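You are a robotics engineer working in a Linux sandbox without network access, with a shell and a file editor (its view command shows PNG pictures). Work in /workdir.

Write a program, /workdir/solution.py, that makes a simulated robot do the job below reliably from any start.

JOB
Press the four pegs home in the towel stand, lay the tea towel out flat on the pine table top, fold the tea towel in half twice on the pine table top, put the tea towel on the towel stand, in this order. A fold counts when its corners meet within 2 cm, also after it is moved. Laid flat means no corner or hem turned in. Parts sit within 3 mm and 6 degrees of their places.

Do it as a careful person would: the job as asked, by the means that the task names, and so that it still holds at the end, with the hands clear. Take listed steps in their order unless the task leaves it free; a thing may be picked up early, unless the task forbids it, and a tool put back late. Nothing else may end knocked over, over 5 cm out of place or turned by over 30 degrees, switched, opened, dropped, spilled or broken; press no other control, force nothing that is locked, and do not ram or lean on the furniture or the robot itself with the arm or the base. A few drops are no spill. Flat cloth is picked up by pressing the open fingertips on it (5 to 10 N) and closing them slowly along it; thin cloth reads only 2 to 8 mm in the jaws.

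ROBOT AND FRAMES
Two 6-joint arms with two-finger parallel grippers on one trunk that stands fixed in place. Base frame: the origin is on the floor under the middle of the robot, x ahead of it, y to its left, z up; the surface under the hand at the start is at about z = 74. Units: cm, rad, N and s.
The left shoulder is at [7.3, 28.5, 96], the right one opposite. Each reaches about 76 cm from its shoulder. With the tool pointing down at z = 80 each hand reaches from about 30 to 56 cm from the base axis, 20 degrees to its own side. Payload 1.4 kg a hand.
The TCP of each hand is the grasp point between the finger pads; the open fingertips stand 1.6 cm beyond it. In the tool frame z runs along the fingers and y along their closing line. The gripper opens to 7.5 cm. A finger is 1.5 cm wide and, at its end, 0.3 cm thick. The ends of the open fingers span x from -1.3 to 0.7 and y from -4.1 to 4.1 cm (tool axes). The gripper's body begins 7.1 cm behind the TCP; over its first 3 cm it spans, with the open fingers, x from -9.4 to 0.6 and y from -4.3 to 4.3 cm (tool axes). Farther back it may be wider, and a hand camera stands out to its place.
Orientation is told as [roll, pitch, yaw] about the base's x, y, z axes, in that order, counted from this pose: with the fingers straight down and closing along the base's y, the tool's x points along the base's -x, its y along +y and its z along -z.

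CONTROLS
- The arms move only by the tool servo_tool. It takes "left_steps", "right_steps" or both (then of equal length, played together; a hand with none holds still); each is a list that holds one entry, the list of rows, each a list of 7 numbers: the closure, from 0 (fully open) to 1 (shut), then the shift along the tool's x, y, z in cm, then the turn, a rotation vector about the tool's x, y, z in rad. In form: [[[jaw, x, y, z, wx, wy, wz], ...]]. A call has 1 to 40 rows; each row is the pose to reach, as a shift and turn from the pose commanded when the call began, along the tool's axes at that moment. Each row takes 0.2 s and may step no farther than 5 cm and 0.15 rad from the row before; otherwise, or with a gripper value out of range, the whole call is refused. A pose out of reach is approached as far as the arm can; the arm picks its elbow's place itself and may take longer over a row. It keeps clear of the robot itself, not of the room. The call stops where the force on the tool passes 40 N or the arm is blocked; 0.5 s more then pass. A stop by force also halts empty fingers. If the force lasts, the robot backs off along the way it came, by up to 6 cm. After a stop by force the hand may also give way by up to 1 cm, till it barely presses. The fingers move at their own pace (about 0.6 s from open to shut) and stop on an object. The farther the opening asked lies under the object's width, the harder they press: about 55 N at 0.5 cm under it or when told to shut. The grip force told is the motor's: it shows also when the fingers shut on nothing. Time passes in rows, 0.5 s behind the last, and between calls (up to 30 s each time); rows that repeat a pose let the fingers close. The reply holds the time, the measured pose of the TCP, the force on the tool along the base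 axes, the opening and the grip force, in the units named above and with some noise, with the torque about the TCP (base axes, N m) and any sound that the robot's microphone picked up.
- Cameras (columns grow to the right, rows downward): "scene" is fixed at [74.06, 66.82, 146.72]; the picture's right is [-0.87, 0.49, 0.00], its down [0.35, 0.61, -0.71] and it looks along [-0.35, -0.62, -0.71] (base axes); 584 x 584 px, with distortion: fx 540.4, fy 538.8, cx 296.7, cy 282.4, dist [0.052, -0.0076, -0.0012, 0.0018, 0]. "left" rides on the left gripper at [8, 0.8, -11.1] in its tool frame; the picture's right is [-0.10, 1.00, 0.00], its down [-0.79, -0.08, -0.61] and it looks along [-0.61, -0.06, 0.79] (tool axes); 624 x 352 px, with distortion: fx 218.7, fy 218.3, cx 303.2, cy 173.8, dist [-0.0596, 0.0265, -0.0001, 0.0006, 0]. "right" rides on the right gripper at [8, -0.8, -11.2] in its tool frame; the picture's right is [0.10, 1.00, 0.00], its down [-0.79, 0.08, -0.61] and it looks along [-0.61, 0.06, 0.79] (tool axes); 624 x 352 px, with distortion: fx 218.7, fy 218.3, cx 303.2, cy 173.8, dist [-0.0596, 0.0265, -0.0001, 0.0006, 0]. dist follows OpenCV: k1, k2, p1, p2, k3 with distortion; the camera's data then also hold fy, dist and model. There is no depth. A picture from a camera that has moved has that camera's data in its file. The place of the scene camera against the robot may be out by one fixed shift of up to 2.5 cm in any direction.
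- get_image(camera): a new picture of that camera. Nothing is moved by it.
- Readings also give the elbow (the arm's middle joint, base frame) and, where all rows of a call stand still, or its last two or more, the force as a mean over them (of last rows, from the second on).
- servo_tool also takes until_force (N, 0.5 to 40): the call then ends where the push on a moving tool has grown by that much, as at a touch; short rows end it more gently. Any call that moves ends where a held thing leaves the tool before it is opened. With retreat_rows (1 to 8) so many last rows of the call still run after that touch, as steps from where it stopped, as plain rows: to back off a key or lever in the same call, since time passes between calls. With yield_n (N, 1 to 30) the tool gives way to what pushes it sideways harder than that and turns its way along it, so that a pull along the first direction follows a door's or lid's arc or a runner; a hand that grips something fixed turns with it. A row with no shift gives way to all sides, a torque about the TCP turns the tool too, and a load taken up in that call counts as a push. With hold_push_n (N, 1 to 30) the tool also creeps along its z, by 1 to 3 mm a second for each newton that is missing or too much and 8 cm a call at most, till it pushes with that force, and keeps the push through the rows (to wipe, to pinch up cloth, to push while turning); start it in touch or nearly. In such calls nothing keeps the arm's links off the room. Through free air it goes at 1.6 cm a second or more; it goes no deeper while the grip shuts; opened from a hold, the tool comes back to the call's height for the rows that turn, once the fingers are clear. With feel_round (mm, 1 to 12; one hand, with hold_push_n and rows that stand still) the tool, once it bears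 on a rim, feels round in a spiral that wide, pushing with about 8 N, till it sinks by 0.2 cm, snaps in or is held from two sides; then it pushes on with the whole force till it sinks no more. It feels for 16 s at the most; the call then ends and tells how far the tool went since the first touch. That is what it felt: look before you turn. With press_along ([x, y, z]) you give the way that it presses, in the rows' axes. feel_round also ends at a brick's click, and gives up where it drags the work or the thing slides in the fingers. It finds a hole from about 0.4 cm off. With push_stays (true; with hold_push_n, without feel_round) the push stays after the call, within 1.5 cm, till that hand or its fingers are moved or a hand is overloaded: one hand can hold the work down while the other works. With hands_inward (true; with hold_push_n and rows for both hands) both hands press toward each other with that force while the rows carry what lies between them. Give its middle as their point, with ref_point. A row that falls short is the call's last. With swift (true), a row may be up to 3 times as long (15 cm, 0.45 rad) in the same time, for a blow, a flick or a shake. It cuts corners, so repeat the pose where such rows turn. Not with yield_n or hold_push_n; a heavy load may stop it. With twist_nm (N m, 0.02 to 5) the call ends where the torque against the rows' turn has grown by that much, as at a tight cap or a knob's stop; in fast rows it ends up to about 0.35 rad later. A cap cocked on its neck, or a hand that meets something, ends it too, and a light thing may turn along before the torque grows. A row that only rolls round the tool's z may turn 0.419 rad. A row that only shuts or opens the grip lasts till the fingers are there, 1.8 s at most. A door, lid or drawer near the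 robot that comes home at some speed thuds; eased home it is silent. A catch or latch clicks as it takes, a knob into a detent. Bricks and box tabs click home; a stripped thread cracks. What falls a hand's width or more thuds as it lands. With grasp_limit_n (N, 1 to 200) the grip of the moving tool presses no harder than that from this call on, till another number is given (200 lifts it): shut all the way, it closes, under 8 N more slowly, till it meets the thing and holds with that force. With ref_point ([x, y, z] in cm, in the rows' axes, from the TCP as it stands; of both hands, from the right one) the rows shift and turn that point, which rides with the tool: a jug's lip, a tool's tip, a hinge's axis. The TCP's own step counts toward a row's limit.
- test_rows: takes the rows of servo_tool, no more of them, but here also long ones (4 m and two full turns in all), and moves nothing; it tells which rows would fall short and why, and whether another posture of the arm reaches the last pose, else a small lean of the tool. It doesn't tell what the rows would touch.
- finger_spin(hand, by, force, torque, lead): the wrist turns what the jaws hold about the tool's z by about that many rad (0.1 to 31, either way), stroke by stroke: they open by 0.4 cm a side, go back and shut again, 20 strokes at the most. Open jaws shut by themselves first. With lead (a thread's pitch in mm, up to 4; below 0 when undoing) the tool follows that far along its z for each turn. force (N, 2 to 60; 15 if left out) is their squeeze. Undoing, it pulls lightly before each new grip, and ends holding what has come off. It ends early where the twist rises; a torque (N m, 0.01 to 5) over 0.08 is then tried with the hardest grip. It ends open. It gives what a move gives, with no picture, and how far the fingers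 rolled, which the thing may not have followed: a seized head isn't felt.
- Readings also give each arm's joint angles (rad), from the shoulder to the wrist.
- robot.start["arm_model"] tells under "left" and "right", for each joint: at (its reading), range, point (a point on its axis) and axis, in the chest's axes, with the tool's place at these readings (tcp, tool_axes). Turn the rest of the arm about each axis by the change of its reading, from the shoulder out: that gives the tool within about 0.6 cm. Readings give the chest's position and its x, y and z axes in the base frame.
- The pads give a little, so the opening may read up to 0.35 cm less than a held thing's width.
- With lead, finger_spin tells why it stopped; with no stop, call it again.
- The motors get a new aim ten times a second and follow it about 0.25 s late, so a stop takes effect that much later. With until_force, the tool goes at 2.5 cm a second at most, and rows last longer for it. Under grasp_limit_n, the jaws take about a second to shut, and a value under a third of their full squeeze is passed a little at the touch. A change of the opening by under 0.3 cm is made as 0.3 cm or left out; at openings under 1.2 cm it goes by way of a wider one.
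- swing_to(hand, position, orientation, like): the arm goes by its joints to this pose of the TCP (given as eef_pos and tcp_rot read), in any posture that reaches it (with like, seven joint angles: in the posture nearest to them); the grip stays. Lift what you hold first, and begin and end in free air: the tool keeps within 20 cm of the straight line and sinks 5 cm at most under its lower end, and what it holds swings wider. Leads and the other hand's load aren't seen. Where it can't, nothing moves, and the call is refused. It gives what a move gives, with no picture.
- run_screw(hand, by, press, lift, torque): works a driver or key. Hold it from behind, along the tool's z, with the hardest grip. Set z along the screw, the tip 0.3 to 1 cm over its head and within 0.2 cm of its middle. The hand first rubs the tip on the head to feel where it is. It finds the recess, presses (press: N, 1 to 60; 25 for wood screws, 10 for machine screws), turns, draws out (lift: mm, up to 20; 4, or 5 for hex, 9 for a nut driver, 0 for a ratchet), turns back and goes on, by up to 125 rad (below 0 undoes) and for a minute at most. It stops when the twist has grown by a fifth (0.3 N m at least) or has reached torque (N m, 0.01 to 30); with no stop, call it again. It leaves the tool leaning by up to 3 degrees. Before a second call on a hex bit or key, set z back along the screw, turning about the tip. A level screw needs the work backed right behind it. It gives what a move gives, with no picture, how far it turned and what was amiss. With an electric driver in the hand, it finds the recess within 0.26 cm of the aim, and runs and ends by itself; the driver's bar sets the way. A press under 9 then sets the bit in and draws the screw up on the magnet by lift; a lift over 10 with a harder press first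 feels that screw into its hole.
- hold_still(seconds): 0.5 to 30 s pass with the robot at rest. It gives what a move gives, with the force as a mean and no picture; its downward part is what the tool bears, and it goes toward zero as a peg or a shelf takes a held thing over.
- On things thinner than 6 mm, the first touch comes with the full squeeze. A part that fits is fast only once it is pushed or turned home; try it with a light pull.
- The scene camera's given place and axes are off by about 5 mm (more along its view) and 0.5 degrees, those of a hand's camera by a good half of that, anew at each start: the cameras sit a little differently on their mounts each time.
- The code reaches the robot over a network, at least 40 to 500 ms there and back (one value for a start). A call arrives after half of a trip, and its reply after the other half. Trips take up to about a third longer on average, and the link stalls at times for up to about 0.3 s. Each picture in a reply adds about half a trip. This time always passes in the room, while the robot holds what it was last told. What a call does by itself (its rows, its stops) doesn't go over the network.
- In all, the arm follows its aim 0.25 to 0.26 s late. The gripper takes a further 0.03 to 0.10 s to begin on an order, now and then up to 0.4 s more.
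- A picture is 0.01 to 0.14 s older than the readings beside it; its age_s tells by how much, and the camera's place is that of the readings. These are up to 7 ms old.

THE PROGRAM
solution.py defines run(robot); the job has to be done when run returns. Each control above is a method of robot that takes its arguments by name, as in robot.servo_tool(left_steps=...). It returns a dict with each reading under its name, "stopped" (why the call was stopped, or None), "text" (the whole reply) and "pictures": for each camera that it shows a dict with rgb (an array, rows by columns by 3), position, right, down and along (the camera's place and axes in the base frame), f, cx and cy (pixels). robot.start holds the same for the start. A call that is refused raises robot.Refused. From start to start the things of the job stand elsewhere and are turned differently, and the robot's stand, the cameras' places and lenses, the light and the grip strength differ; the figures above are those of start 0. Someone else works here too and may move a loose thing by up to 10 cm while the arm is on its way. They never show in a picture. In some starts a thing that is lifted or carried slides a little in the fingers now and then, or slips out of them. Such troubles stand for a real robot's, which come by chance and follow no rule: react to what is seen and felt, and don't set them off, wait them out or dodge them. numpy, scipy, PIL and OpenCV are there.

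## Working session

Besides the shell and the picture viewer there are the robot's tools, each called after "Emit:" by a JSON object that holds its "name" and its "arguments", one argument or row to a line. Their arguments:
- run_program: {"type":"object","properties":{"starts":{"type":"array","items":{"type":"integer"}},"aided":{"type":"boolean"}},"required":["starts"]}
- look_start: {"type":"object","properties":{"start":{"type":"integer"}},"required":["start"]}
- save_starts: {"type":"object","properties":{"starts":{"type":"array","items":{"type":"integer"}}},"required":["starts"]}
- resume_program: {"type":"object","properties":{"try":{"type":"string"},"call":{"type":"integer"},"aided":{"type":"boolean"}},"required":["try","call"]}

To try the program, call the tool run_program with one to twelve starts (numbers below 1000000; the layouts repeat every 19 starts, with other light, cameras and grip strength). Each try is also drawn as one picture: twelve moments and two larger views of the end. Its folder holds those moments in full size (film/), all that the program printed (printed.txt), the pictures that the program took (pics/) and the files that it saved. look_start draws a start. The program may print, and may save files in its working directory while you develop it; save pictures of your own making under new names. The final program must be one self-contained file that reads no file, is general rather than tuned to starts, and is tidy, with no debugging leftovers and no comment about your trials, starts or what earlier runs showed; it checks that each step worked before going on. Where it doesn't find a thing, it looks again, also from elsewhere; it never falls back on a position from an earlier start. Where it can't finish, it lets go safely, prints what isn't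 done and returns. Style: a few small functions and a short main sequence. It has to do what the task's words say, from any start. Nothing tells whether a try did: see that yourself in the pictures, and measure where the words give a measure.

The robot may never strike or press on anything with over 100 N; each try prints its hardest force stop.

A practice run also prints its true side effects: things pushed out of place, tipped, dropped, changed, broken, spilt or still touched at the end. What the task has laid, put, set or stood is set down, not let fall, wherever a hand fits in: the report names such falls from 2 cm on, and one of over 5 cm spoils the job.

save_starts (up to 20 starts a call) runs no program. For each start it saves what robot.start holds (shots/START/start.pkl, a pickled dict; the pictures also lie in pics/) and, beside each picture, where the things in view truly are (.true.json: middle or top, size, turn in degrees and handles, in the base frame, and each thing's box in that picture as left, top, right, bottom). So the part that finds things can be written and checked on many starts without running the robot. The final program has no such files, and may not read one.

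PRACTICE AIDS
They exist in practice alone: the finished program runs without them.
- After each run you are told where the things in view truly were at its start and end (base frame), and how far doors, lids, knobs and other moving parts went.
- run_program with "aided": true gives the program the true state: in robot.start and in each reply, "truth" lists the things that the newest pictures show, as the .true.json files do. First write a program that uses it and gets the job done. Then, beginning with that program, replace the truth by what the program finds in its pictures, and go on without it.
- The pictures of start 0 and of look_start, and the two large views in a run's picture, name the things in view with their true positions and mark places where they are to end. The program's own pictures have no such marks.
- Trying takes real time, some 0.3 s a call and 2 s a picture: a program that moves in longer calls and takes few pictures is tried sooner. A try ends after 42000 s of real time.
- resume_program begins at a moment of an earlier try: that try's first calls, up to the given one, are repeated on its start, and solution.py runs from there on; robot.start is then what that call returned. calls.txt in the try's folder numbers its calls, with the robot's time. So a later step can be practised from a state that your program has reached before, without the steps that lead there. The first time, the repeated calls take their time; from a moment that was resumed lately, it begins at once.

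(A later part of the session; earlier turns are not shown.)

```bash
cd /workdir; cat src/p3_find.py src/p4_cloth.py src/p6_cell.py
```

```text
# ---------------------------------------------------------------- finding the stand and the pegs

def square(stand, half, z):
    """The corners of a square about the middle of a stand, which is given as x, y and heading."""
    return at(stand, z) + half * np.sqrt(2) * way(stand[2] + 45 + 90 * np.arange(4.0))


def on_board(values, points):
    """Points given about the middle of a board's top, for each row of values: x, y, z, heading and two tilts."""
    axes = Rotation.from_euler("zxy", values[:, 3:], degrees=True).as_matrix()
    return values[:, None, :3] + points @ axes.swapaxes(1, 2)


def fit_board(view, tilt):
    """The place of the stand's board as a view shows it, seemingly tilted by up to tilt; or None."""
    out = way(np.repeat(90 * np.arange(4.0), 14))
    rim = BOARD_HALF * out + np.tile(np.linspace(-1, 1, 14), 4)[:, None] * (BOARD_HALF - 0.7) * np.cross(UP, out)

    def outline(v):
        top = on_board(v, rim)
        facing = ((view.eye - top) * (on_board(v, rim + out) - top)).sum(-1) > 0
        return top - (BOARD - TABLE) * facing[..., None] * UP

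    found, _ = fit(view, outline, browner_inside, [54, 32, BOARD, 0, 0, 0], [17, 24, 0, 47, 0, 0], blur=6, count=9000)
    for blur in (4, 2):
        found, merit = fit(view, outline, browner_inside, found, [2.5, 2.5, 3, 5, tilt, tilt], blur)
    return found if merit > 0.4 else None


def find_stand(view):
    """The stand's x, y and heading, or None."""
    found = fit_board(view, 0)
    return None if found is None else np.r_[view.slide(found[:3], BOARD)[:2], found[3]]


def find_hole(view, guess, spread, least=0.45):
    """The middle of a hole near guess and at its height, or None."""
    rim = guess + HOLE_RADIUS * way(np.arange(0, 360, 10.0))
    shift, merit = fit(view, lambda v: rim + v[:, None], black_inside, [0, 0, 0], [spread, spread, 0], blur=1.5)
    return guess + shift if merit > least else None


def peg_outline(eye, middles, axes):
    """Outlines of pegs with these middles and directions."""
    axes = np.broadcast_to(unit(axes), middles.shape)
    side = PEG_RADIUS * unit(np.cross(axes, eye - middles))
    near, half = np.cross(side, axes), PEG_LENGTH / 2 - 0.05
    level = ((eye - middles) * axes).sum(1)[:, None]
    angles = np.linspace(0.25, np.pi - 0.25, 9)[:, None, None]
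    run = np.linspace(0.4 - half, half - 0.4, 11)[:, None, None]
    parts = []
    for end in (1, -1):
        bulge = end * np.sign(level + end * half) * near
        parts += [end * (side * np.cos(angles) - half * axes) + bulge * np.sin(angles), end * (run * axes - side)]
    return middles[:, None] + np.concatenate(parts).swapaxes(0, 1)


def peg_edge(inside, outside):
    """An edge with bare wood inside it."""
    red, green, blue = np.moveaxis(inside / (inside.sum(-1, keepdims=True) + 0.1), -1, 0)
    return any_edge(inside, outside) * np.clip((red - blue) / 0.06, 0, 1) * np.clip((0.2 - red + green) / 0.05, 0, 1)


def find_standing_peg(view, foot, spread, count=3000, least=0.3):
    """The foot of an upright peg within spread of foot and at its height, or None."""
    def outline(v):
        return peg_outline(view.eye, v, UP)

    rise = PEG_LENGTH / 2 * UP
    middle, _ = fit(view, outline, peg_edge, foot + rise, at(spread * np.ones(2), 0), count=count)
    middle, merit = fit(view, outline, peg_edge, middle, [0.6, 0.6, 0.6], blur=1.2, count=1000)
    return at(middle, foot[2]) if merit > least else None


def find_changes(view, before, count):
    """The places in the left arm's part of the table where a view differs most from an earlier one."""
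    grid = np.array([[(x, y, TABLE + 1) for x in np.arange(30.5, 66, 0.4)] for y in np.arange(-11, 56, 0.4)])
    change = np.nan_to_num(sample(np.log((view.rgb + 30) / (before.rgb + 30)), view.project(grid)))
    change = cv2.GaussianBlur(norm(cv2.GaussianBlur(change - np.median(change, (0, 1)), (0, 0), 1)), (0, 0), 3)
    for _ in range(count):
        place = grid.reshape(-1, 3)[change.argmax()]
        log('  changed', place, change.max())
        if change.max() > 0.2:
            yield place
        change[norm(grid - place) < 6] = 0


def lit_peg_edge(inside, outside):
    """A peg's edge, counting less if it may as well be the edge of its shadow."""
    return peg_edge(inside, outside) * np.where(inside.sum(-1) > outside.sum(-1), 1.2, 0.55)


def find_stray_peg(views, place):
    """A peg near place that the views agree on: the foot of a standing one, the middle and way of a lying one."""
    def sighted(height, direction, merit):
        def score(v, blur):
            return np.mean([edge_merit(view, peg_outline(view.eye, v[:, :3], direction(v[:, 3])), merit, blur)
                            for view in views], (0, 2))

        found, best = search(score, [*(place + height * UP), 0], [4.5, 4.5, 0, 90], 2.0, 20000)
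        log('  hypothesis', height, found, best)
        return best, found[:3], direction(found[3])

    standing, lying = sighted(PEG_LENGTH / 2, lambda _: UP, peg_edge), sighted(PEG_RADIUS, way, lit_peg_edge)
    return (at(standing[1], place[2]) if standing[0] > max(lying[0], 0.22) else None,
            lying[1:] if lying[0] > max(standing[0], 0.22) else None)


def find_foot(view, foot):
    """Where the foot of the upright peg in the fingers shows, near the given place; that place if it doesn't."""
    rim = np.roll(peg_outline(view.eye, (foot + PEG_LENGTH / 2 * UP)[None], UP)[0], 2, axis=0)[:13]
    shift, merit = fit(view, lambda v: rim + v[:, None], any_edge, [0, 0, 0], [0.7, 0.7, 0], blur=1.5, count=1000)
    return foot + shift if merit > 0.2 else foot


def find_miss(view, foot, hole):
    """The way from a peg's foot on the board to the hole under it, by the black crescent beside the foot."""
    away = unit(at(foot - view.eye, 0))
    axes, patch = np.array([away, np.cross(UP, away)]), np.float32([[3, 3], [3, -3], [-3, -3], [-3, 3]])
    corners = view.project(foot + patch @ axes).astype(np.float32)
    grid = np.stack(np.meshgrid(*map(np.arange, corners.min(0).round(), corners.max(0))), -1).astype(np.float32)
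    u, v = np.moveaxis(cv2.perspectiveTransform(grid, cv2.getPerspectiveTransform(corners, patch)), -1, 0).astype(float)
    guess, distance = axes @ (hole - foot), away @ (foot - view.eye)
    used = ((np.hypot(u - guess[0], v - guess[1]) < 1.45) | (np.hypot(u, v) < 1.3)) & (u < 0.7)
    grey = sample(view.rgb.mean(2), grid)[used]
    grey, shade = grey / np.median(grey), np.exp(-(v / 0.7) ** 2)

    def drawn(edge, blur):
        return cv2.GaussianBlur(np.clip(0.5 - edge / (np.hypot(*np.gradient(edge)) + 1e-6), 0, 1), (0, 0), blur)

    def misfit(x):
        du, dv = u - x[0], v - x[1]
        peg_rim = np.hypot(np.minimum(du, 0), dv) - PEG_RADIUS * (1 + np.maximum(du, 0) / distance)
        peg = drawn(peg_rim, x[4])
        board = 1 - drawn(np.minimum(peg_rim, np.hypot(du - x[2], dv - x[3]) - HOLE_RADIUS), x[4])
        tones = [peg * k for k in (1, v, v * v, shade)] + [board * k for k in (1, u, v, v * v, shade, u * shade)]
        tones, rest = np.stack(tones, -1)[used], grey - 0.13 * (1 - board - peg)[used]
        return np.r_[tones @ np.linalg.lstsq(tones, rest, rcond=None)[0] - rest, 2 * x[:2], 2 * (x[4] - 0.8)]

    bounds = [-1, -1, -3, -3, 0.4], [1, 1, 3, 3, 1.5]
    best = min((least_squares(misfit, [0, 0, *np.clip(start, -2, 2), 0.8], bounds=bounds, loss="soft_l1", f_scale=0.1,
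                              x_scale=0.1, max_nfev=25) for start in (guess, [-0.3, 0.3], [-0.3, -0.3])),
               key=lambda result: result.cost)
    chamfer = 0.17 * min(distance / (view.eye - foot)[2], 1.6)
    log('   fit', best.x, best.cost)
    return (best.x[2:4] + [chamfer, 0]) @ axes


# ---------------------------------------------------------------- finding the towel and room to fold it

def redness(view, points):
    """How much redder than the rest of the view it is at these points; not a number where they aren't seen."""
    red, green, blue = np.moveaxis(cv2.GaussianBlur(view.rgb, (0, 0), 0.6) + 12, -1, 0)
    image = np.where(view.hidden, np.nan, np.log(red * blue / green ** 2))
    washed_out = (red > 257) & (green < 200)
    return sample((image - np.nanpercentile(image, 30)) * (1 + 0.8 * np.float32(washed_out)), view.project(points))


def towel_rim(views, middle, half, pitch):
    """The outline of the largest red patch within half of middle and at its height, and which points of it are sure.

    Later views fill in what the first one doesn't show."""
    steps = np.arange(-half, half, pitch)
    grid = middle + np.stack([*np.meshgrid(steps, steps), np.zeros((len(steps), len(steps)))], -1)
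    red = reduce(lambda old, new: np.where(np.isnan(old), new, old), [redness(view, grid) for view in views])
    stripes = cv2.getStructuringElement(cv2.MORPH_ELLIPSE, (int(3.8 / pitch) | 1,) * 2)
    limit = max(0.5 * np.median(np.append(red[red > 0.3], 0.3)), 0.24)
    mask = cv2.morphologyEx(cv2.medianBlur(np.uint8(red > limit), 3), cv2.MORPH_CLOSE, stripes)
    patches = cv2.findContours(mask, cv2.RETR_EXTERNAL, cv2.CHAIN_APPROX_NONE)[0]
    columns, rows = max(patches, key=cv2.contourArea, default=np.zeros((0, 1, 2), int))[:, 0].T
    unseen = cv2.dilate(np.uint8(np.isnan(red)), np.ones((7, 7)), borderValue=1)
    return grid[rows, columns], unseen[rows, columns] == 0


def matched(view, first, z):
    """The view pitched a little, so that the towel shows in it where it does in the first one."""
    grid = np.array([[(x, y, z) for x in range(30, 110)] for y in range(-45, 45)], float)
    red = np.minimum(redness(first, grid), 0.5)
    views = [view.corrected(motion(view.eye, angle * view.axes[0])) for angle in np.linspace(-0.06, 0.06, 17)]
    misfits = [np.nan_to_num(abs(np.minimum(redness(view, grid), 0.5) - red), nan=0.05).mean() for view in views]
    return views[np.argmin(misfits)]


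def find_towel(views, z):
    """The towel's corners, anticlockwise from the near left one, and the area it covers; or None."""
    rim, sure = towel_rim(views, np.array([62, 0, z]), 58, 0.2)
    if len(rim) < 200 or not sure.all():
        return None
    corners = rim[(rim @ way(135 + 90 * np.arange(4)).T).argmax(0)]
    for k in 3 * [0, 1, 2, 3]:
        corners[k] = rim[(rim @ np.cross(corners[k - 3] - corners[k - 1], UP)).argmax()]
    nearest = np.argmin((corners + np.roll(corners, -1, 0))[:, 0])
    return np.roll(corners, -nearest, 0), cv2.contourArea(np.float32(rim[:, :2]))


def find_corner(view, guess, inward, spread=4.0):
    """The tip of a corner within spread of guess and at its height, with the cloth lying towards inward; or None."""
    rim, sure = towel_rim([view], guess, spread + 8, 0.08)
    depths = np.where(norm(rim - guess) < spread + 0.5, rim @ way(inward), np.inf)
    if not np.isfinite(depths).any():
        return None
    close = norm(rim - rim[depths.argmin()]) < 1
    tip = rim[close & (depths < depths.min() + 0.2)].mean(0)
    return tip if sure[close].all() and norm(tip - guess) < spread else None


def corner_heading(view, tip, guess):
    """The heading from a corner's tip into the cloth, midway between its hems."""
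    spokes = towel_rim([view], tip, 10, 0.08)[0] - tip
    angles = (heading(spokes[abs(norm(spokes) - 3.2) < 0.6].T) - guess + 180) % 360 - 180
    return guess + (np.percentile(angles, [20, 80]).mean() if len(angles) else 0)


def find_tray(view):
    """The corners of the empty tray, or None."""
    rim = np.concatenate([np.linspace(a, b, 14)[1:-1] for a, b in zip(TRAY, np.roll(TRAY, -1, 0))])
    found, merit = fit(view, lambda v: on_board(v, rim), black_inside, [40, -27, TABLE + 1, 0, 0, 0],
                       [10, 15, 0, 25, 0, 0], blur=5, count=9000)
    return on_board(found[None], TRAY)[0] if merit > 0.2 else None


def find_edge(view, guess, inward, spread):
    """The point across from guess on the table's edge, with the table lying towards inward; or None."""
    line = at(guess, TABLE) + np.r_[np.arange(-12, 13)[:, None] * way(inward + 90), [60 * way(inward)]]
    found, merit = fit(view, lambda v: line + v[:, None] * way(inward),
                       lambda inside, outside: black_inside(outside, inside), [0], [spread], count=200)
    return at(guess, TABLE) + (found[0] + 0.2) * way(inward) if merit > 0.25 else None


# ---------------------------------------------------------------- the workplace

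class Cell:
    """Both arms, the scene camera and what is known of the stand."""

    def __init__(self, robot):
        self.robot, self.left, self.right = robot, Arm(robot, "left"), Arm(robot, "right")
        self.scene_error, self.stand = (np.eye(4), np.zeros(3)), None

    def scene(self):
        return View(self.robot.get_image(camera="scene")["pictures"]["scene"]).corrected(*self.scene_error)

    def park(self, *arms, jaw=None):
        move({arm: [arm.outward(at([29, 0.85 * arm.root[1]], 99), 10)] for arm in arms}, jaw)
        for arm in arms:
            arm.anchor()

    def stand_views(self):
        yield self.scene()
        for place, tilt in (([30, 26, 104], 20), ([36, 42, 106], 25), ([38, 14, 102], 20)):
            self.left.move(self.left.outward(place, tilt))
            yield self.left.look()

    def locate_stand(self):
        for view in self.stand_views():
            self.stand = find_stand(view)
            if self.stand is not None:
                return self.stand
        raise Trouble("the stand is not to be seen")


def sight_holes(view, tilt):
    board = fit_board(view, tilt)
    guesses = [] if board is None else on_board(board[None], square([0, 0, 0], HOLE_HALF, 0))[0]
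    holes = [find_hole(view, guess, 1.6, least=0.25) for guess in guesses]
    return np.array([hole for hole in holes if hole is not None]).reshape(-1, 3)


def solve_mounts(stand, sightings):
    """Fits the stand, a twist for each of the three cameras and a shift for each picture to the holes seen."""
    def misses(values):
        holes = square(values[:3], HOLE_HALF, BOARD)
        twists, shifts = values[3:12].reshape(3, 3), values[12:].reshape(-1, 3)
        errors = [twists / [[0.008], [0.07], [0.07]]]
        for (camera, error, view, seen), shift in zip(sightings, shifts):
            nearest = holes[norm(seen[:, None] - square(stand, HOLE_HALF, BOARD)).argmin(1)]
            errors += [(view.corrected(error(twists[camera]), shift).project(nearest) - view.project(seen)) / 0.5,
                       shift / (0.3 if camera else 1.5)]
        return np.concatenate([np.ravel(error) for error in errors])

    result = least_squares(misses, np.r_[stand, np.zeros(9 + 3 * len(sightings))], loss="soft_l1", x_scale="jac")
    log('shifts', result.x[15:])
    return result.x[:3], result.x[3:12].reshape(3, 3), result.x[12:15], result.cost


def calibrate(cell):
    """Measures from the stand's holes how the scene camera and the wrists truly sit."""
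    left, right = cell.left, cell.right
    for veer in (0, -14, 14):
        cell.park(left, right, jaw=1.0)
        stand, sightings = cell.locate_stand(), []
        for arm, place, tilt in ((right, [35, stand[1] - 32, 100], 32), (right, [42, stand[1] - 29, 94], 42),
                                 (left, [30, stand[1] - 9, 101], 17), (left, [35, stand[1] + 10, 97], 20)):
            if arm is left:
                cell.park(right)
            facing = heading(at(stand, 0) - place) + veer
            arm.move((np.array(place), lean(facing, tilt) @ hand(facing)))
            view = arm.look()
            sightings.append((1 + (arm is right), partial(arm.error, *arm.reading()), view, sight_holes(view, 8)))
        cell.park(left)
        view = cell.scene()
        sightings.insert(0, (0, partial(motion, view.eye), view, sight_holes(view, 0)))
        stand, twists, shift, cost = solve_mounts(stand, sightings)
        counts = [len(sighting[3]) for sighting in sightings]
        log("calibration", stand, np.degrees(twists), shift, cost, counts, truth('towel stand')[:1] and truth('towel stand')[0]['centre'])
        if cost < 45 and min(sum(counts[1:3]), sum(counts[3:])) >= 5:
            cell.stand, cell.scene_error = stand, (motion(view.eye, twists[0]), shift)
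            left.twist, right.twist = twists[1:]
            return
    raise Trouble("the cameras could not be matched to the stand")


def log(*a):
    pass
```

```bash
cd /workdir; cat src/p7_pegs.py; cat dev/debug.py dev/spy.py
```

```text
# ---------------------------------------------------------------- the pegs

GRIP_HEIGHT = 4.0
TRAY_FLOOR = TABLE + 0.4
RELAY = np.array([40.0, -4.0, TABLE])


def holds_peg(arm):
    return arm.jaw == 1 and 1.4 < arm.width() < 2.1


def check_peg(arm):
    if not holds_peg(arm):
        raise Trouble("the peg is not in the fingers")


def over_peg(arm, foot, height, tilt):
    """The pose that puts the middle of the pads on the upright through foot, so high above it."""
    point, turn = arm.outward(foot + height * UP, tilt)
    return point + 0.45 * turn[:, 0], turn


def take_standing_peg(arm, foot, tilt, trust=0.75):
    """Grips an upright peg, with so much trust in the range given against the range seen."""
    expected, out = foot, unit(at(foot - arm.root, 0))
    for height, spread in ((11.5, 2.6), (8.0, 1.0)):
        arm.move(over_peg(arm, foot, height, tilt), jaw=0.5)
        foot = find_standing_peg(arm.look(), foot, spread, least=0.18)
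        if foot is None:
            raise Trouble("the peg is no longer where it was")
    log('peg seen', (foot - expected) @ out, (foot - expected) @ np.cross(UP, out), tilt, pegs_near(arm))
    if norm(foot - expected) < 2.8:
        foot = foot + trust * ((expected - foot) @ out) * out
    point, turn = over_peg(arm, foot, GRIP_HEIGHT, tilt)
    arm.move((point, turn), step=2)
    settle({arm: point + FINGER * turn[:, 2]}, (1, 1, 0), steps=2)
    arm.grip(1.0)
    point, turn = arm.pose()
    arm.peg = (turn.T @ (foot - point)) * [1, 0, 1], arm.outward(RELAY, tilt)[1]


def carrying(arm, drop, foot, tilt):
    """The pose that brings the held peg's foot, at drop in the tool's axes, to this place."""
    check_peg(arm)
    turn = arm.outward(foot, tilt)[1]
    return foot - turn @ drop, turn


def stand_peg(arm):
    """Stands the held peg between the two hands."""
    check_peg(arm)
    drop, turn = arm.peg
    arm.move((RELAY + 3 * UP - turn @ drop, turn), step=2.5)
    arm.move((RELAY - 0.7 * UP - turn @ drop, turn), step=1)
    arm.grip(0.5)
    arm.shift(8 * UP, step=2)


def peg_in_tray(arm):
    for place in ([41, -24], [41, -35], [45, -29], [42, -15]):
        arm.move(arm.outward(at(place, 92), -4), jaw=0.5)
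        foot = find_standing_peg(arm.look(), at(place, TRAY_FLOOR), np.array([7.5, 10]), count=12000, least=0.62)
        if foot is not None:
            return foot
    raise Trouble("no peg is to be seen")


def fetch_peg(cell):
    """The right hand brings a peg from the tray to the left one. Gives its foot."""
    arm = cell.right
    take_standing_peg(arm, peg_in_tray(arm), 5, trust=0)
    arm.shift(7 * UP, step=2)
    arm.move((at(RELAY, arm.goal()[0][2]), arm.peg[1]), step=2.5)
    stand_peg(arm)
    cell.park(arm)
    return RELAY


def stand_up(arm, middle, along):
    """Takes a lying peg near one end with leaning fingers, and leans them the other way to stand it up."""
    facing = heading(along if along @ (middle - arm.root) > 0 else -along)
    tip = middle - 0.75 * way(facing) - 0.45 * UP
    turn = arm.placed(tip + 3 * UP, lean(facing, 38) @ hand(facing), margins=[1.5])[1]
    arm.move(arm.placed(tip + 9 * UP, turn), tip_at(tip + 2 * UP, turn), jaw=0.25, step=2.5)
    settle({arm: tip}, (1, 1, 0))
    point = at(arm.goal()[0], tip_at(tip, turn)[0][2] - 0.2)
    arm.move(arm.pressing(point, turn, 3), step=1)
    arm.grip(1.0)
    (point, turn), sideways = arm.pose(), heading(RELAY - arm.root) + 115
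    foot = middle + (PEG_LENGTH / 2 - 0.4) * way(facing)
    upright = rot(UP * np.radians(sideways - facing)) @ lean(facing, -90) @ turn
    arm.peg = (turn.T @ (foot - point)) * [1, 0, 1], upright
    arm.move(arm.placed(arm.tip() + 7 * UP, turn), arm.outward(RELAY + 9 * UP, 15), step=2.5)
    log('lifted', arm.width(), arm.peg[0], pegs_near(arm))
    stand_peg(arm)


def recover_peg(cell, before, hole):
    """Looks for a peg that got away where the scene has changed, and stands it up. Gives its foot, or None."""
    arm, view, holes = cell.left, cell.scene(), square(cell.locate_stand(), HOLE_HALF, BOARD)
    for place in find_changes(view, before, 3):
        on_stand = cv2.pointPolygonTest(np.float32(holes[:, :2]), tuple(place[:2]), True) > HOLE_HALF - BOARD_HALF
        place, facing, views = at(place, BOARD if on_stand else TABLE), heading(place - arm.root), []
        for veer in (25, -25):
            arm.move(arm.placed(place + 8 * UP - 10 * way(facing + veer), hand(facing + veer)), jaw=0.0)
            views.append(arm.look())
        standing, lying = find_stray_peg(views, place)
        log('change', place, standing, lying, pegs_near(arm))
        if lying is not None:
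            cell.right.make_way()
            stand_up(arm, *lying)
            cell.park(arm, cell.right)
            return RELAY
        if standing is not None and norm(np.delete(holes, hole, 0) - standing).min() > 3:
            return standing
    cell.park(arm)
    return None


def held_foot(arm, drop):
    point, turn = arm.pose()
    return point + turn @ drop


def touch_down(arm, point, turn):
    """Comes down on point always by the same way, so that friction and play in the joints leave the same error."""
    out, aside = unit(at(point - arm.root, 0)), turn[:, 1]
    arm.move((at(arm.goal()[0], point[2] + 2.4), turn), (point + 2.6 * UP - 1.5 * out + 1.3 * aside, turn),
             (point + 1.3 * UP, turn), (point + 0.6 * UP, turn), (point - 0.1 * UP, turn),
             arm.pressing(point - 0.3 * UP, turn, 3.0), step=1.6)


def press_home(arm, turn, level):
    """Tries the peg with a light push and, if it sinks under level, presses until it snaps. Tells whether it is in."""
    start, arm.sounds = arm.pose()[0], ""
    for force in (13, 22, 31):
        with contextlib.suppress(Trouble):
            arm.move(arm.pressing(start - 0.5 * UP, turn, force), step=2.5, rest=2, patience=0)
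        z = arm.pose()[0][2]
        arm.move(arm.pressing(at(start, level - 0.8), turn, 1.0), step=3)
        log("press", force, z - level, arm.pose()[0][2] - level)
        if "snap" in arm.sounds or arm.pose()[0][2] > level - 0.35:
            break
    return "snap" in arm.sounds or arm.pose()[0][2] < level - 0.35


def work_peg_in(arm, drop, hole, tilt):
    """Sets the held peg a little beyond the hole, sees the miss, and corrects it until the peg goes home."""
    level, first, aims, presses, out = 0, hole, [], 0, unit(at(hole - arm.root, 0))
    point, turn = carrying(arm, drop, hole + 0.9 * out, tilt)
    for _ in range(10):
        touch_down(arm, point, turn)
        foot, height = held_foot(arm, drop), arm.pose()[0][2]
        miss = find_miss(arm.look(), foot, at(hole, foot[2]))
        level, hole = max(level, height), foot + miss
        log("peck", miss, 'foot', foot - first, 'hole', hole - first, 'land', arm.pose()[0] - point, arm.width(), pegs_near(arm))
        if holds_peg(arm) and (height < level - 0.15 or norm(miss) < 0.22):
            presses += 1
            if press_home(arm, turn, level):
                return True
        if presses == 3 or not holds_peg(arm):
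            break
        if norm((hole - first)[:2]) > 1.3:
            hole, miss = first, at(first - foot, 0) + 0.5 * out
        hidden_behind_peg = miss @ out > 0.07
        aims.append(point + miss + 0.15 * hidden_behind_peg * out)
        point = np.mean(aims[-2:], axis=0)
    return False


def insert_peg(cell, foot, hole):
    arm = cell.left
    tilt = arm.least_tilt(hole + (GRIP_HEIGHT + 2.5) * UP, 10)
    take_standing_peg(arm, foot, tilt)
    arm.shift(4 * UP, step=2)
    point, turn = arm.pose()
    drop = turn.T @ (find_foot(arm.look(), held_foot(arm, arm.peg[0])) - point)
    log("held", drop, tilt, pegs_near(arm))
    out = unit(at(hole - arm.root, 0))
    above = carrying(arm, drop, hole + 5.5 * UP - (tilt - 10) / 12 * out, tilt)
    arm.move(carrying(arm, drop, hole + 2.5 * UP + 5 * unit(at(RELAY - hole, 0)) - (tilt - 10) / 12 * out, tilt), above, step=2.5)
    hole = find_hole(arm.look(), hole, 2.5)
    if hole is not None:
        arm.move(carrying(arm, drop, hole + 2.5 * UP, tilt))
        hole = find_hole(arm.look(), hole, 1.2)
    if hole is None or not work_peg_in(arm, drop, hole, tilt):
        arm.move((at(arm.goal()[0], above[0][2]), arm.goal()[1]), carrying(arm, drop, RELAY + 7 * UP, tilt))
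        stand_peg(arm)
        raise Trouble("the peg did not go into its hole")
    for regrips_left in (2, 1, 0):
        arm.grip(0.5)
        arm.move((arm.goal()[0] + 3 * UP - out, above[1]), above, step=2)
        if "snap" in arm.sounds:
            break
        if not regrips_left:
            print("A peg is pressed into its hole but was not heard to snap home.")
            break
        log('REGRIP')
        take_standing_peg(arm, hole - 0.6 * UP, tilt)
        press_home(arm, arm.goal()[1], arm.pose()[0][2] + 0.5)
    arm.look(); log('DONE', pegs_near(arm))
    cell.park(arm)


def press_pegs(cell):
    """The right hand brings each peg from the tray to the left one, which fills the farthest hole first."""
    for hole in np.argsort(-norm(square(cell.stand, HOLE_HALF, BOARD) - RELAY)):
        before = cell.scene()
        for attempt in range(5):
            try:
                foot = recover_peg(cell, before, hole) if attempt else None
                foot = fetch_peg(cell) if foot is None else foot
                insert_peg(cell, foot, square(cell.locate_stand(), HOLE_HALF, BOARD)[hole])
                break
            except Trouble as trouble:
                log('RETRY', trouble)
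                stand_back(cell)
        else:
            raise Trouble("a peg could not be brought into its hole")


# ---- dev wrapper
import pickle, time, traceback
np.set_printoptions(precision=2, suppress=True, linewidth=200)
DBG = dict(n=0, clock=0, truth=None, fits=[], views=[], calls=0)
LOG = open('log.txt', 'w')
def truth(name):
    return [t for t in DBG['truth'] or [] if t['name'] == name and 'centre' in t]
def log(*a):
    print(f"{DBG['clock']:6.1f} c{DBG['calls']} p{DBG['n']}", *[round(float(x), 2) if isinstance(x, (float, np.floating)) else (x.round(2).tolist() if isinstance(x, np.ndarray) else x) for x in a], file=LOG, flush=True)
def note(view, outline, merit, x):
    DBG['fits'].append((DBG['n'], view.project(outline), float(merit), np.array(x)))
class Spy:
    def __init__(s, robot): s.r = robot; s.start = robot.start; s.Refused = robot.Refused; DBG['truth'] = robot.start.get('truth')
    def __getattr__(s, name):
        def f(**kw):
            r = getattr(s.r, name)(**kw); DBG['clock'] = r.get('clock', DBG['clock']); DBG['calls'] += 1
            if name == 'get_image': DBG['truth'] = r.get('truth')
            w = [r.get(h + '_gripper_width') for h in ('left', 'right')]; o = DBG.get('w', w); DBG['w'] = [b if a is None else a for a, b in zip(w, o)]
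            if any(a is not None and b is not None and 0.05 < b < 0.9 and a < 0.9 and abs(a - b) > 0.025 for a, b in zip(w, o)): log('  width', o, w, r.get('left_finger_force'), r.get('right_finger_force'))
            if r.get('heard') or r.get('stopped'): log('  !!', name, r.get('heard'), r.get('stopped'))
            for k in r:
                if 'out of reach' in k: log('  !!', k, r[k])
            return r
        return f
def _spy_view(f):
    def g(self, *a, **k):
        v = f(self, *a, **k); DBG['n'] += 1
        d = dict(v.__dict__); d['rgb'] = v.rgb.astype(np.uint8); d['truth'] = DBG['truth']; d['clock'] = DBG['clock']
        if isinstance(self, Arm): d['pose'] = self.pose(); d['width'] = self.width(); d['q'] = self.state[self.side + '_joint angles']; d['read'] = self.reading()
        pickle.dump(d, open(f"v{DBG['n']:03d}_{getattr(self, 'side', 'scene')}.pkl", 'wb'))
        return v
    return g
Arm.look = _spy_view(Arm.look); Cell.scene = _spy_view(Cell.scene)
_run = run
def run(robot):
    t = time.time()
    try:
        (experiment if 'experiment' in globals() else _run)(Spy(robot))
    except Exception:
        log(traceback.format_exc()); print(traceback.format_exc().splitlines()[-1][:150])
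    pickle.dump(DBG['fits'], open('fits.pk', 'wb')); print('real s', int(time.time() - t))
def pegs_near(arm):
    P = truth('pine peg')
    if not P: return ''
    p, R = arm.pose(); t = min(P, key=lambda t: norm(t['centre'] - p)); c = np.array(t['centre']); S = truth('towel stand'); d = ''
    if S:
        H = square([*S[0]['centre'][:2], S[0]['yaw']], HOLE_HALF, BOARD); d = H[norm(H - c).argmin()] - c; d = d[:2].round(2).tolist() if norm(d[:2]) < 3 else ''
    return f"[true {t['centre']} tilt {t['tilt']} inhand {(R.T @ (c - p)).round(1).tolist()} tohole {d}]"


# ---- cloth diagnostics
import json
OUT = open('data.jsonl', 'w')
def rec(kind, **k):
    print(json.dumps(dict(kind=kind, n=DBG['n'], c=DBG['calls']) | {a: (np.round(b, 2).tolist() if isinstance(b, (np.ndarray, float, list)) else b) for a, b in k.items()}), file=OUT, flush=True)
def towel():
    T = truth('tea towel'); return T[0] if T else None
def rel(c, o, t): return (np.array(c) - o) @ np.array([way(t), way(t + 90), UP]).T
def spread(c): return norm(c[:, None] - c).max()
def peek():
    DBG['cell'].scene(); T = towel()
    if T is None: DBG['cell'].left.look(); T = towel()
    return T
def wrap(name, after):
    f = globals()[name]
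    def g(*a, **k):
        r = f(*a, **k)
        try: after(r, *a, **k)
        except Exception: log('spy failed', name, traceback.format_exc().splitlines()[-1])
        return r
    globals()[name] = g
_init = Cell.__init__
def _keep(self, robot): _init(self, robot); DBG['cell'] = self
Cell.__init__ = _keep
def _corner(r, view, guess, inward, spread=4):
    T = towel(); c = np.array(T['own_corners']); near = [i for i in range(4) if norm(c[i] - guess) < 8]; P = c[near] if near else np.array(T['corners'])[[norm(np.array(T['corners']) - guess).argmin()]]
    rec('corner', which=''.join('ABCD'[i] for i in near) or 'K', inward=round(float(inward)), found=None if r is None else r[:2], true=rel(P, at(guess if r is None else r, 74), inward))
wrap('find_corner', _corner)
def _held(kind, arms):
    T = peek(); c = np.array(T['own_corners'])
    for a in arms:
        a.look(); q = (c - a.tip()) @ a.pose()[1]; rec(kind, side=a.side, w=a.width(), jaws=q[norm(q) < 7], **DBG['before'])
wrap('pinch', lambda r, arm, *a: _held('pinch', [arm]))
_scoop = scoop
def scoop(arm, lip, overhang, inward, side):
    c = np.array((towel() or peek())['own_corners']); q = rel(c, lip, inward)
    try:
        r = _scoop(arm, lip, overhang, inward, side)
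    finally:
        DBG['before'] = dict(at=q[norm(q) < 6], lean=round(float(np.degrees(np.arccos(-arm.goal()[1][2, 2]))))); _held('face', [arm])
    rec('reach', r=rel(r, lip, inward)[:2]); return r
_pat = iron_corner
def iron_corner(arm, corner, inward, facing):
    c0 = np.array(peek()['own_corners']); _pat(arm, corner, inward, facing); arm.look(); T = towel() or peek(); c = np.array(T['own_corners'])
    if T['lies_open'] > 0.8: rec('iron0', z0=float(c0[0, 2] - 74), z=c[:, 2] - 74)
    elif norm(c[0] - c[1]) > 15: rec('iron1', AD=rel(c[0], c[3], inward + 45), BC=rel(c[1], c[2], inward + 45), top=T['top_z'] - 74, rimz=np.array(T['corners'])[:, 2] - 74)
    else: rec('iron2', at=rel(c, c[2], inward), w0=float(spread(c0)), w1=float(spread(c)), top=T['top_z'] - 74)
def _laid(r, cell, tips, course, *a):
    T = peek(); c = np.array(T['own_corners'])
    if norm(c[0] - c[1]) > 15: rec('fold1', AD=rel(c[0], c[3], course), BC=rel(c[1], c[2], course), D=c[3] - [0, 0, 74], course=float(course))
    else: rec('fold2', miss=rel(c, c[1:3].mean(0), course), worst=float(spread(c)), S=c[1:3].mean(0) - [0, 0, 74], course=float(course), rim=np.array(T['corners'])[:, :2])
wrap('lay_onto', _laid)
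def _flat(r, corners, area, slack):
    T = peek(); c = np.array(T['own_corners']); rec('flat', ok=bool(r), seen=norm(corners - np.roll(corners, -1, 0)), area=area / 1360, open=T['lies_open'], top=T['top_z'] - 74, sides=norm(c - np.roll(c, -1, 0)), z=c[:, 2] - 74)
wrap('lies_flat', _flat)
wrap('find_tray', lambda r, view: rec('tray', off=None if r is None else r.mean(0) - truth('peg tray')[0]['centre']))
def _end(r, cell, *a):
    T = peek(); c = np.array(T['own_corners']); rec('end', miss=rel(c, c.mean(0), cell.stand[2]), worst=float(spread(c)), centre=np.array(T['centre']) - at(cell.stand, BOARD), open=T['lies_open'])
wrap('put_on_stand', _end)
_close = close_slowly
def close_slowly(arm, pose):
    arm.look(); T = towel() or peek(); c = np.array(T['own_corners']); R = arm.pose()[1]; q = rel(c, arm.tip(), heading(-R[:, 0]))
    DBG['before'] = dict(at=q[norm(q) < 5], roll=round(float(np.degrees(np.arcsin(R[2, 1]))), 1), tilt=round(float(np.degrees(np.arcsin(R[2, 0])))), open=arm.width())
    _close(arm, pose)
_let = let_go
def let_go(*arms):
    for a in arms:
        a.look(); T = towel() or peek(); c = np.array(T['own_corners']); R = a.pose()[1]; t = heading(R[:, 2]); near = [i for i in range(4) if norm(c[i] - a.tip()) < 6]
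        rec('release', side=a.side, which=''.join('ABCD'[i] for i in near), jaws=((c - a.tip()) @ R)[near], at=rel(c[near], at(a.tip(), 74), t), h=float(a.tip()[2] - 74), miss=rel(a.tip(), DBG.get('tips', {}).get(a, a.tip()), t), t=round(float(t)), lean=round(float(np.degrees(np.arccos(-R[2, 2])))))
    _let(*arms); c2 = np.array(peek()['own_corners']); rec('flop', moved=c2 - c)
_draw = draw
def draw(vectors, *a):
    c0 = np.array(peek()['own_corners']); _draw(vectors, *a); c = np.array(peek()['own_corners']); t = truth('peg tray')
    rec('slide', asked=[v[:2].tolist() for v in vectors.values()], went=c - c0, tray=t and t[0]['centre'][:2])
_settle = settle
def settle(tips, *a, **k): DBG['tips'] = tips; _settle(tips, *a, **k)
def _ironed(r, *a):
    T = peek(); c = np.array(T['own_corners']); t = DBG['cell'].open_corner[1] + 45; rec('iron1', AD=rel(c[0], c[3], t), BC=rel(c[1], c[2], t), top=T['top_z'] - 74)
wrap('fold_once', _ironed)
```

```bash
cd /workdir; cat dev/su.py dev/fd.py dev/ad.py dev/mk.py; sed -n '1,/^    return cell/p' dev/clib.py; ls runs | tail -30; nproc
```

```text
# su.py RUN: one line per start
import sys,glob,json,numpy as np
def g(v): return '['+' '.join(map(g,v))+']' if isinstance(v,list) else '%.1f'%v
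for d in sorted(glob.glob('/workdir/runs/'+sys.argv[1]+'*'),key=lambda x:int(x.split('start')[-1])):
    L=[json.loads(l) for l in open(d+'/data.jsonl')]; o=[]
    for j in L:
        k=j['kind']
        if k=='flat': o.append(('F' if j['ok'] else 'notF')+'%.1f/%.1f'%(j['sides'][0],min(j['sides'][1],j['sides'][3])))
        if k=='iron1': o.append('AD'+g(j['AD'])+' BC'+g(j['BC']))
        if k=='face': o.append('w%.2f z'%j['w']+g([q[2] for q in j['jaws']]))
        if k=='fold2': o.append('f2 %.1f '%j['worst']+g(j['miss']))
        if k=='iron2': o.append('i%.1f'%j['w1'])
        if k=='end': o.append('END %.1f '%j['worst']+g(j['centre'][:2]))
    print(d.split('start')[-1],' '.join(o))
exec(open('/workdir/dev/dv.py').read())
def g(v): return ' '.join('%4.1f'%x for x in v)
def tc(r,n):
    d=pickle.load(open(glob.glob(f'/workdir/runs/{r}/v{n:03d}_*.pkl')[0],'rb')); T=[t for t in d['truth'] or [] if t['name']=='tea towel' and 'own_corners' in t]
    return (np.array(T[0]['own_corners']) if T else np.full((4,3),np.nan)), d
print('start crs | A-D,B-C at look | dD,dC to close | dD,dC to release | dD dC after | hemAB CD | AD BC end')
for run in sys.argv[1:]:
  for f in sorted(glob.glob(f'/workdir/runs/{run}_start*/data.jsonl')):
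    D=[json.loads(l) for l in open(f)]; r=f.split('/')[-2]; i=[k for k,d in enumerate(D) if d['kind']=='release']
    if not i: continue
    i=i[0]; n=D[i]['n']; c0,d0=tc(r,n-2); c1,_=tc(r,n-1); c2,_=tc(r,n); crs=heading(c0[2]-c0[3])+90; M=np.array([way(crs),way(crs+90)]).T
    e=[d for d in D if d['kind']=='fold1']; c3=tc(r,e[0]['n'])[0] if e else c2*np.nan; it=[d for d in D if d['kind']=='iron1']
    print(r[:3],r[9:],'%2.0f'%crs,'|',g([(c0[0]-c0[3])@M[:,0],c0[0,2]-74,(c0[1]-c0[2])@M[:,0],c0[1,2]-74]),'|',g((c1[3]-c0[3])@M),g((c1[2]-c0[2])@M),'|',g((c2[3]-c1[3])@M),g((c2[2]-c1[2])@M),'|',g([(c3[3]-c2[3])@M[:,0],(c3[2]-c2[2])@M[:,0]]),'|',g([norm(c2[0]-c2[1]),norm(c0[2]-c0[3])]),'|',g(it[0]['AD'][:2]+it[0]['BC'][:2]) if it else '')
exec(open('/workdir/dev/dv.py').read())
def g(v): return '%4.1f %4.1f'%tuple(v[:2])
print('D-A (fold2 along, left): after fold1 | before scoop | in jaws(-z,x) | at release | after | ironed | stack jaws | end      C-B: fold1 | f2 | ironed | end    AD-BC: f2 | ironed | end')
for run in sys.argv[1:]:
  for f in sorted(glob.glob(f'/workdir/runs/{run}_start*/data.jsonl')):
    D=[json.loads(l) for l in open(f)]; r=f.split('/')[-2]
    K=lambda k,c=lambda d:1:[d for d in D if d['kind']==k and c(d)]
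    if not K('end') or not K('iron1'): continue
    A=np.array; i1=K('iron1')[0]; F=K('face',lambda d:len(d['at'])==2); R=K('release',lambda d:d['which']=='ABCD' or d['which']=='AD' and d['side']=='right'); f2=A(K('fold2')[0]['miss']); I=K('iron2'); S=K('face',lambda d:len(d['jaws'])==4); E=A(K('end')[0]['miss'])
    if not(F and R and I and S): continue
    F=F[-1]; J=A(F['jaws']); RJ=A(R[0]['jaws']); i2=A(I[0]['at'])[:,:2]@rot(UP*np.radians(45))[:2,:2].T; E=E[:,:2]@rot(UP*np.radians(45))[:2,:2].T; SJ=A(S[-1]['jaws']); SJ=np.c_[SJ[:,2],SJ[:,0]]@rot(UP*np.radians(30))[:2,:2].T
    w=lambda ad:[ad[1],-ad[0]]
    print(r[9:],g(w(i1['AD'])),'|',g(A(F['at'][1])-F['at'][0]),'|',g((J[1]-J[0])[[2,0]]*[1,-1]),'|',g((RJ[-1]-RJ[0])[[2,0]]*[1,-1]),'|',g(f2[3]-f2[0]),'|',g(i2[3]-i2[0]),'|',g(SJ[3]-SJ[0]),'|',g(E[3]-E[0]),'  #',g(w(i1['BC'])),'|',g(f2[2]-f2[1]),'|',g(i2[2]-i2[1]),'|',g(E[2]-E[1]),'  #',*[g((q[0]+q[3]-q[1]-q[2])/2)+' |' for q in (f2,i2,E)])
# mk.py RUN_start "experiment file": build a resume experiment with that try's calibration
import sys,re,subprocess
log=open(f'/workdir/runs/{sys.argv[1]}/log.txt').read(); m=re.findall(r'calibration (\[.*?\]) (\[\[.*?\]\]) (\[.*?\])',log)[-1]
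lib=open('/workdir/dev/clib.py').read(); lib=lib[lib.index('def resumed'):lib.index('    return cell')+16]
body=open(sys.argv[2]).read() if sys.argv[2].endswith('.py') else 'def experiment(robot):\n    cell = resumed(robot)\n    '+sys.argv[2]+'\n'
open('/workdir/dev/var.py','w').write(f'\n\nCAL = {{0: ({", ".join(m)})}}\n'+lib.replace('start=None','start=0')+'\n'+'\n'.join(sys.argv[3:])+'\n'+body)
subprocess.run(['/workdir/build.sh','dev/spy.py','dev/var.py'])


# ---- cloth experiments
CAL = {0: ([47.95, 27.23, -3.31], [[0.04, -0.32, 0.12], [-1.0, -2.45, 2.97], [0.42, -0.54, -2.44]], [0.77, 0.48, -0.97]),
       10: ([51.86, 29.41, 15.08], [[0.03, 0.24, -0.2], [0.26, 3.63, 0.51], [1.71, 1.23, -2.2]], [-0.34, 0.19, -0.4]),
       11: ([51.69, 37.25, -10.38], [[0.09, -0.06, -0.09], [-1.71, -2.7, -1.34], [-0.53, 5.72, -1.86]], [1.24, -1.28, -0.17]),
       12: ([51.42, 35.05, 18.93], [[-0.22, -0.02, 0.34], [0.33, -3.1, 0.7], [0.34, 2.33, -1.18]], [-0.01, -0.02, -0.34]),
       2: ([50.01, 41.83, 8.02], [[0.16, -0.0, -0.01], [-2.04, -1.5, 0.56], [2.08, -1.09, -5.65]], [0.74, -0.22, -0.2]),
       8: ([50.16, 30.68, 17.93], [[0.08, 0.16, 0.46], [-1.02, 2.84, 1.76], [1.26, -1.53, -2.0]], [-0.6, 0.74, -0.46]),
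       9: ([50.64, 35.45, -5.15], [[-0.12, 0.17, -0.27], [0.53, 2.58, -1.02], [0.99, 2.95, -0.11]], [-0.13, -0.29, -0.1])}
def resumed(robot, start=None):
    robot.start = dict(robot.start, **{'chest position': [0, 0, 96.0], 'arm_model': {h: {'point': [[6.0, y, -4.09]]} for h, y in (('left', 30.), ('right', -30.))}})
    cell = Cell(robot); pic = robot.get_image(camera='scene')['pictures']['scene']; eye = np.array(pic['position'])
    if start is None:
        c = truth('towel stand')[0]['centre']; start = min(CAL, key=lambda s: norm(np.array(CAL[s][0][:2]) - c[:2]))
    stand, tw, shift = CAL[start]; tw = np.radians(tw)
    cell.stand, cell.scene_error = np.array(stand), (motion(eye, tw[0]), np.array(shift)); cell.left.twist, cell.right.twist = tw[1:]
    for arm in (cell.left, cell.right):
        arm.jaw = float(arm.width() < 0.8) or 1 - arm.width() / 7.5
        arm.command = arm.reading()
    return cell
108_start126
108_start127
108_start128
108_start130
108_start131
109_start0
109_start1
109_start82
110_start0
110_start1
110_start120
110_start82
110_start91
111_start0
111_start1
111_start82
112_start125
113_start125
114_start132
114_start133
114_start134
114_start135
114_start136
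114_start137
114_start138
114_start139
114_start140
114_start141
114_start142
114_start143
2
```

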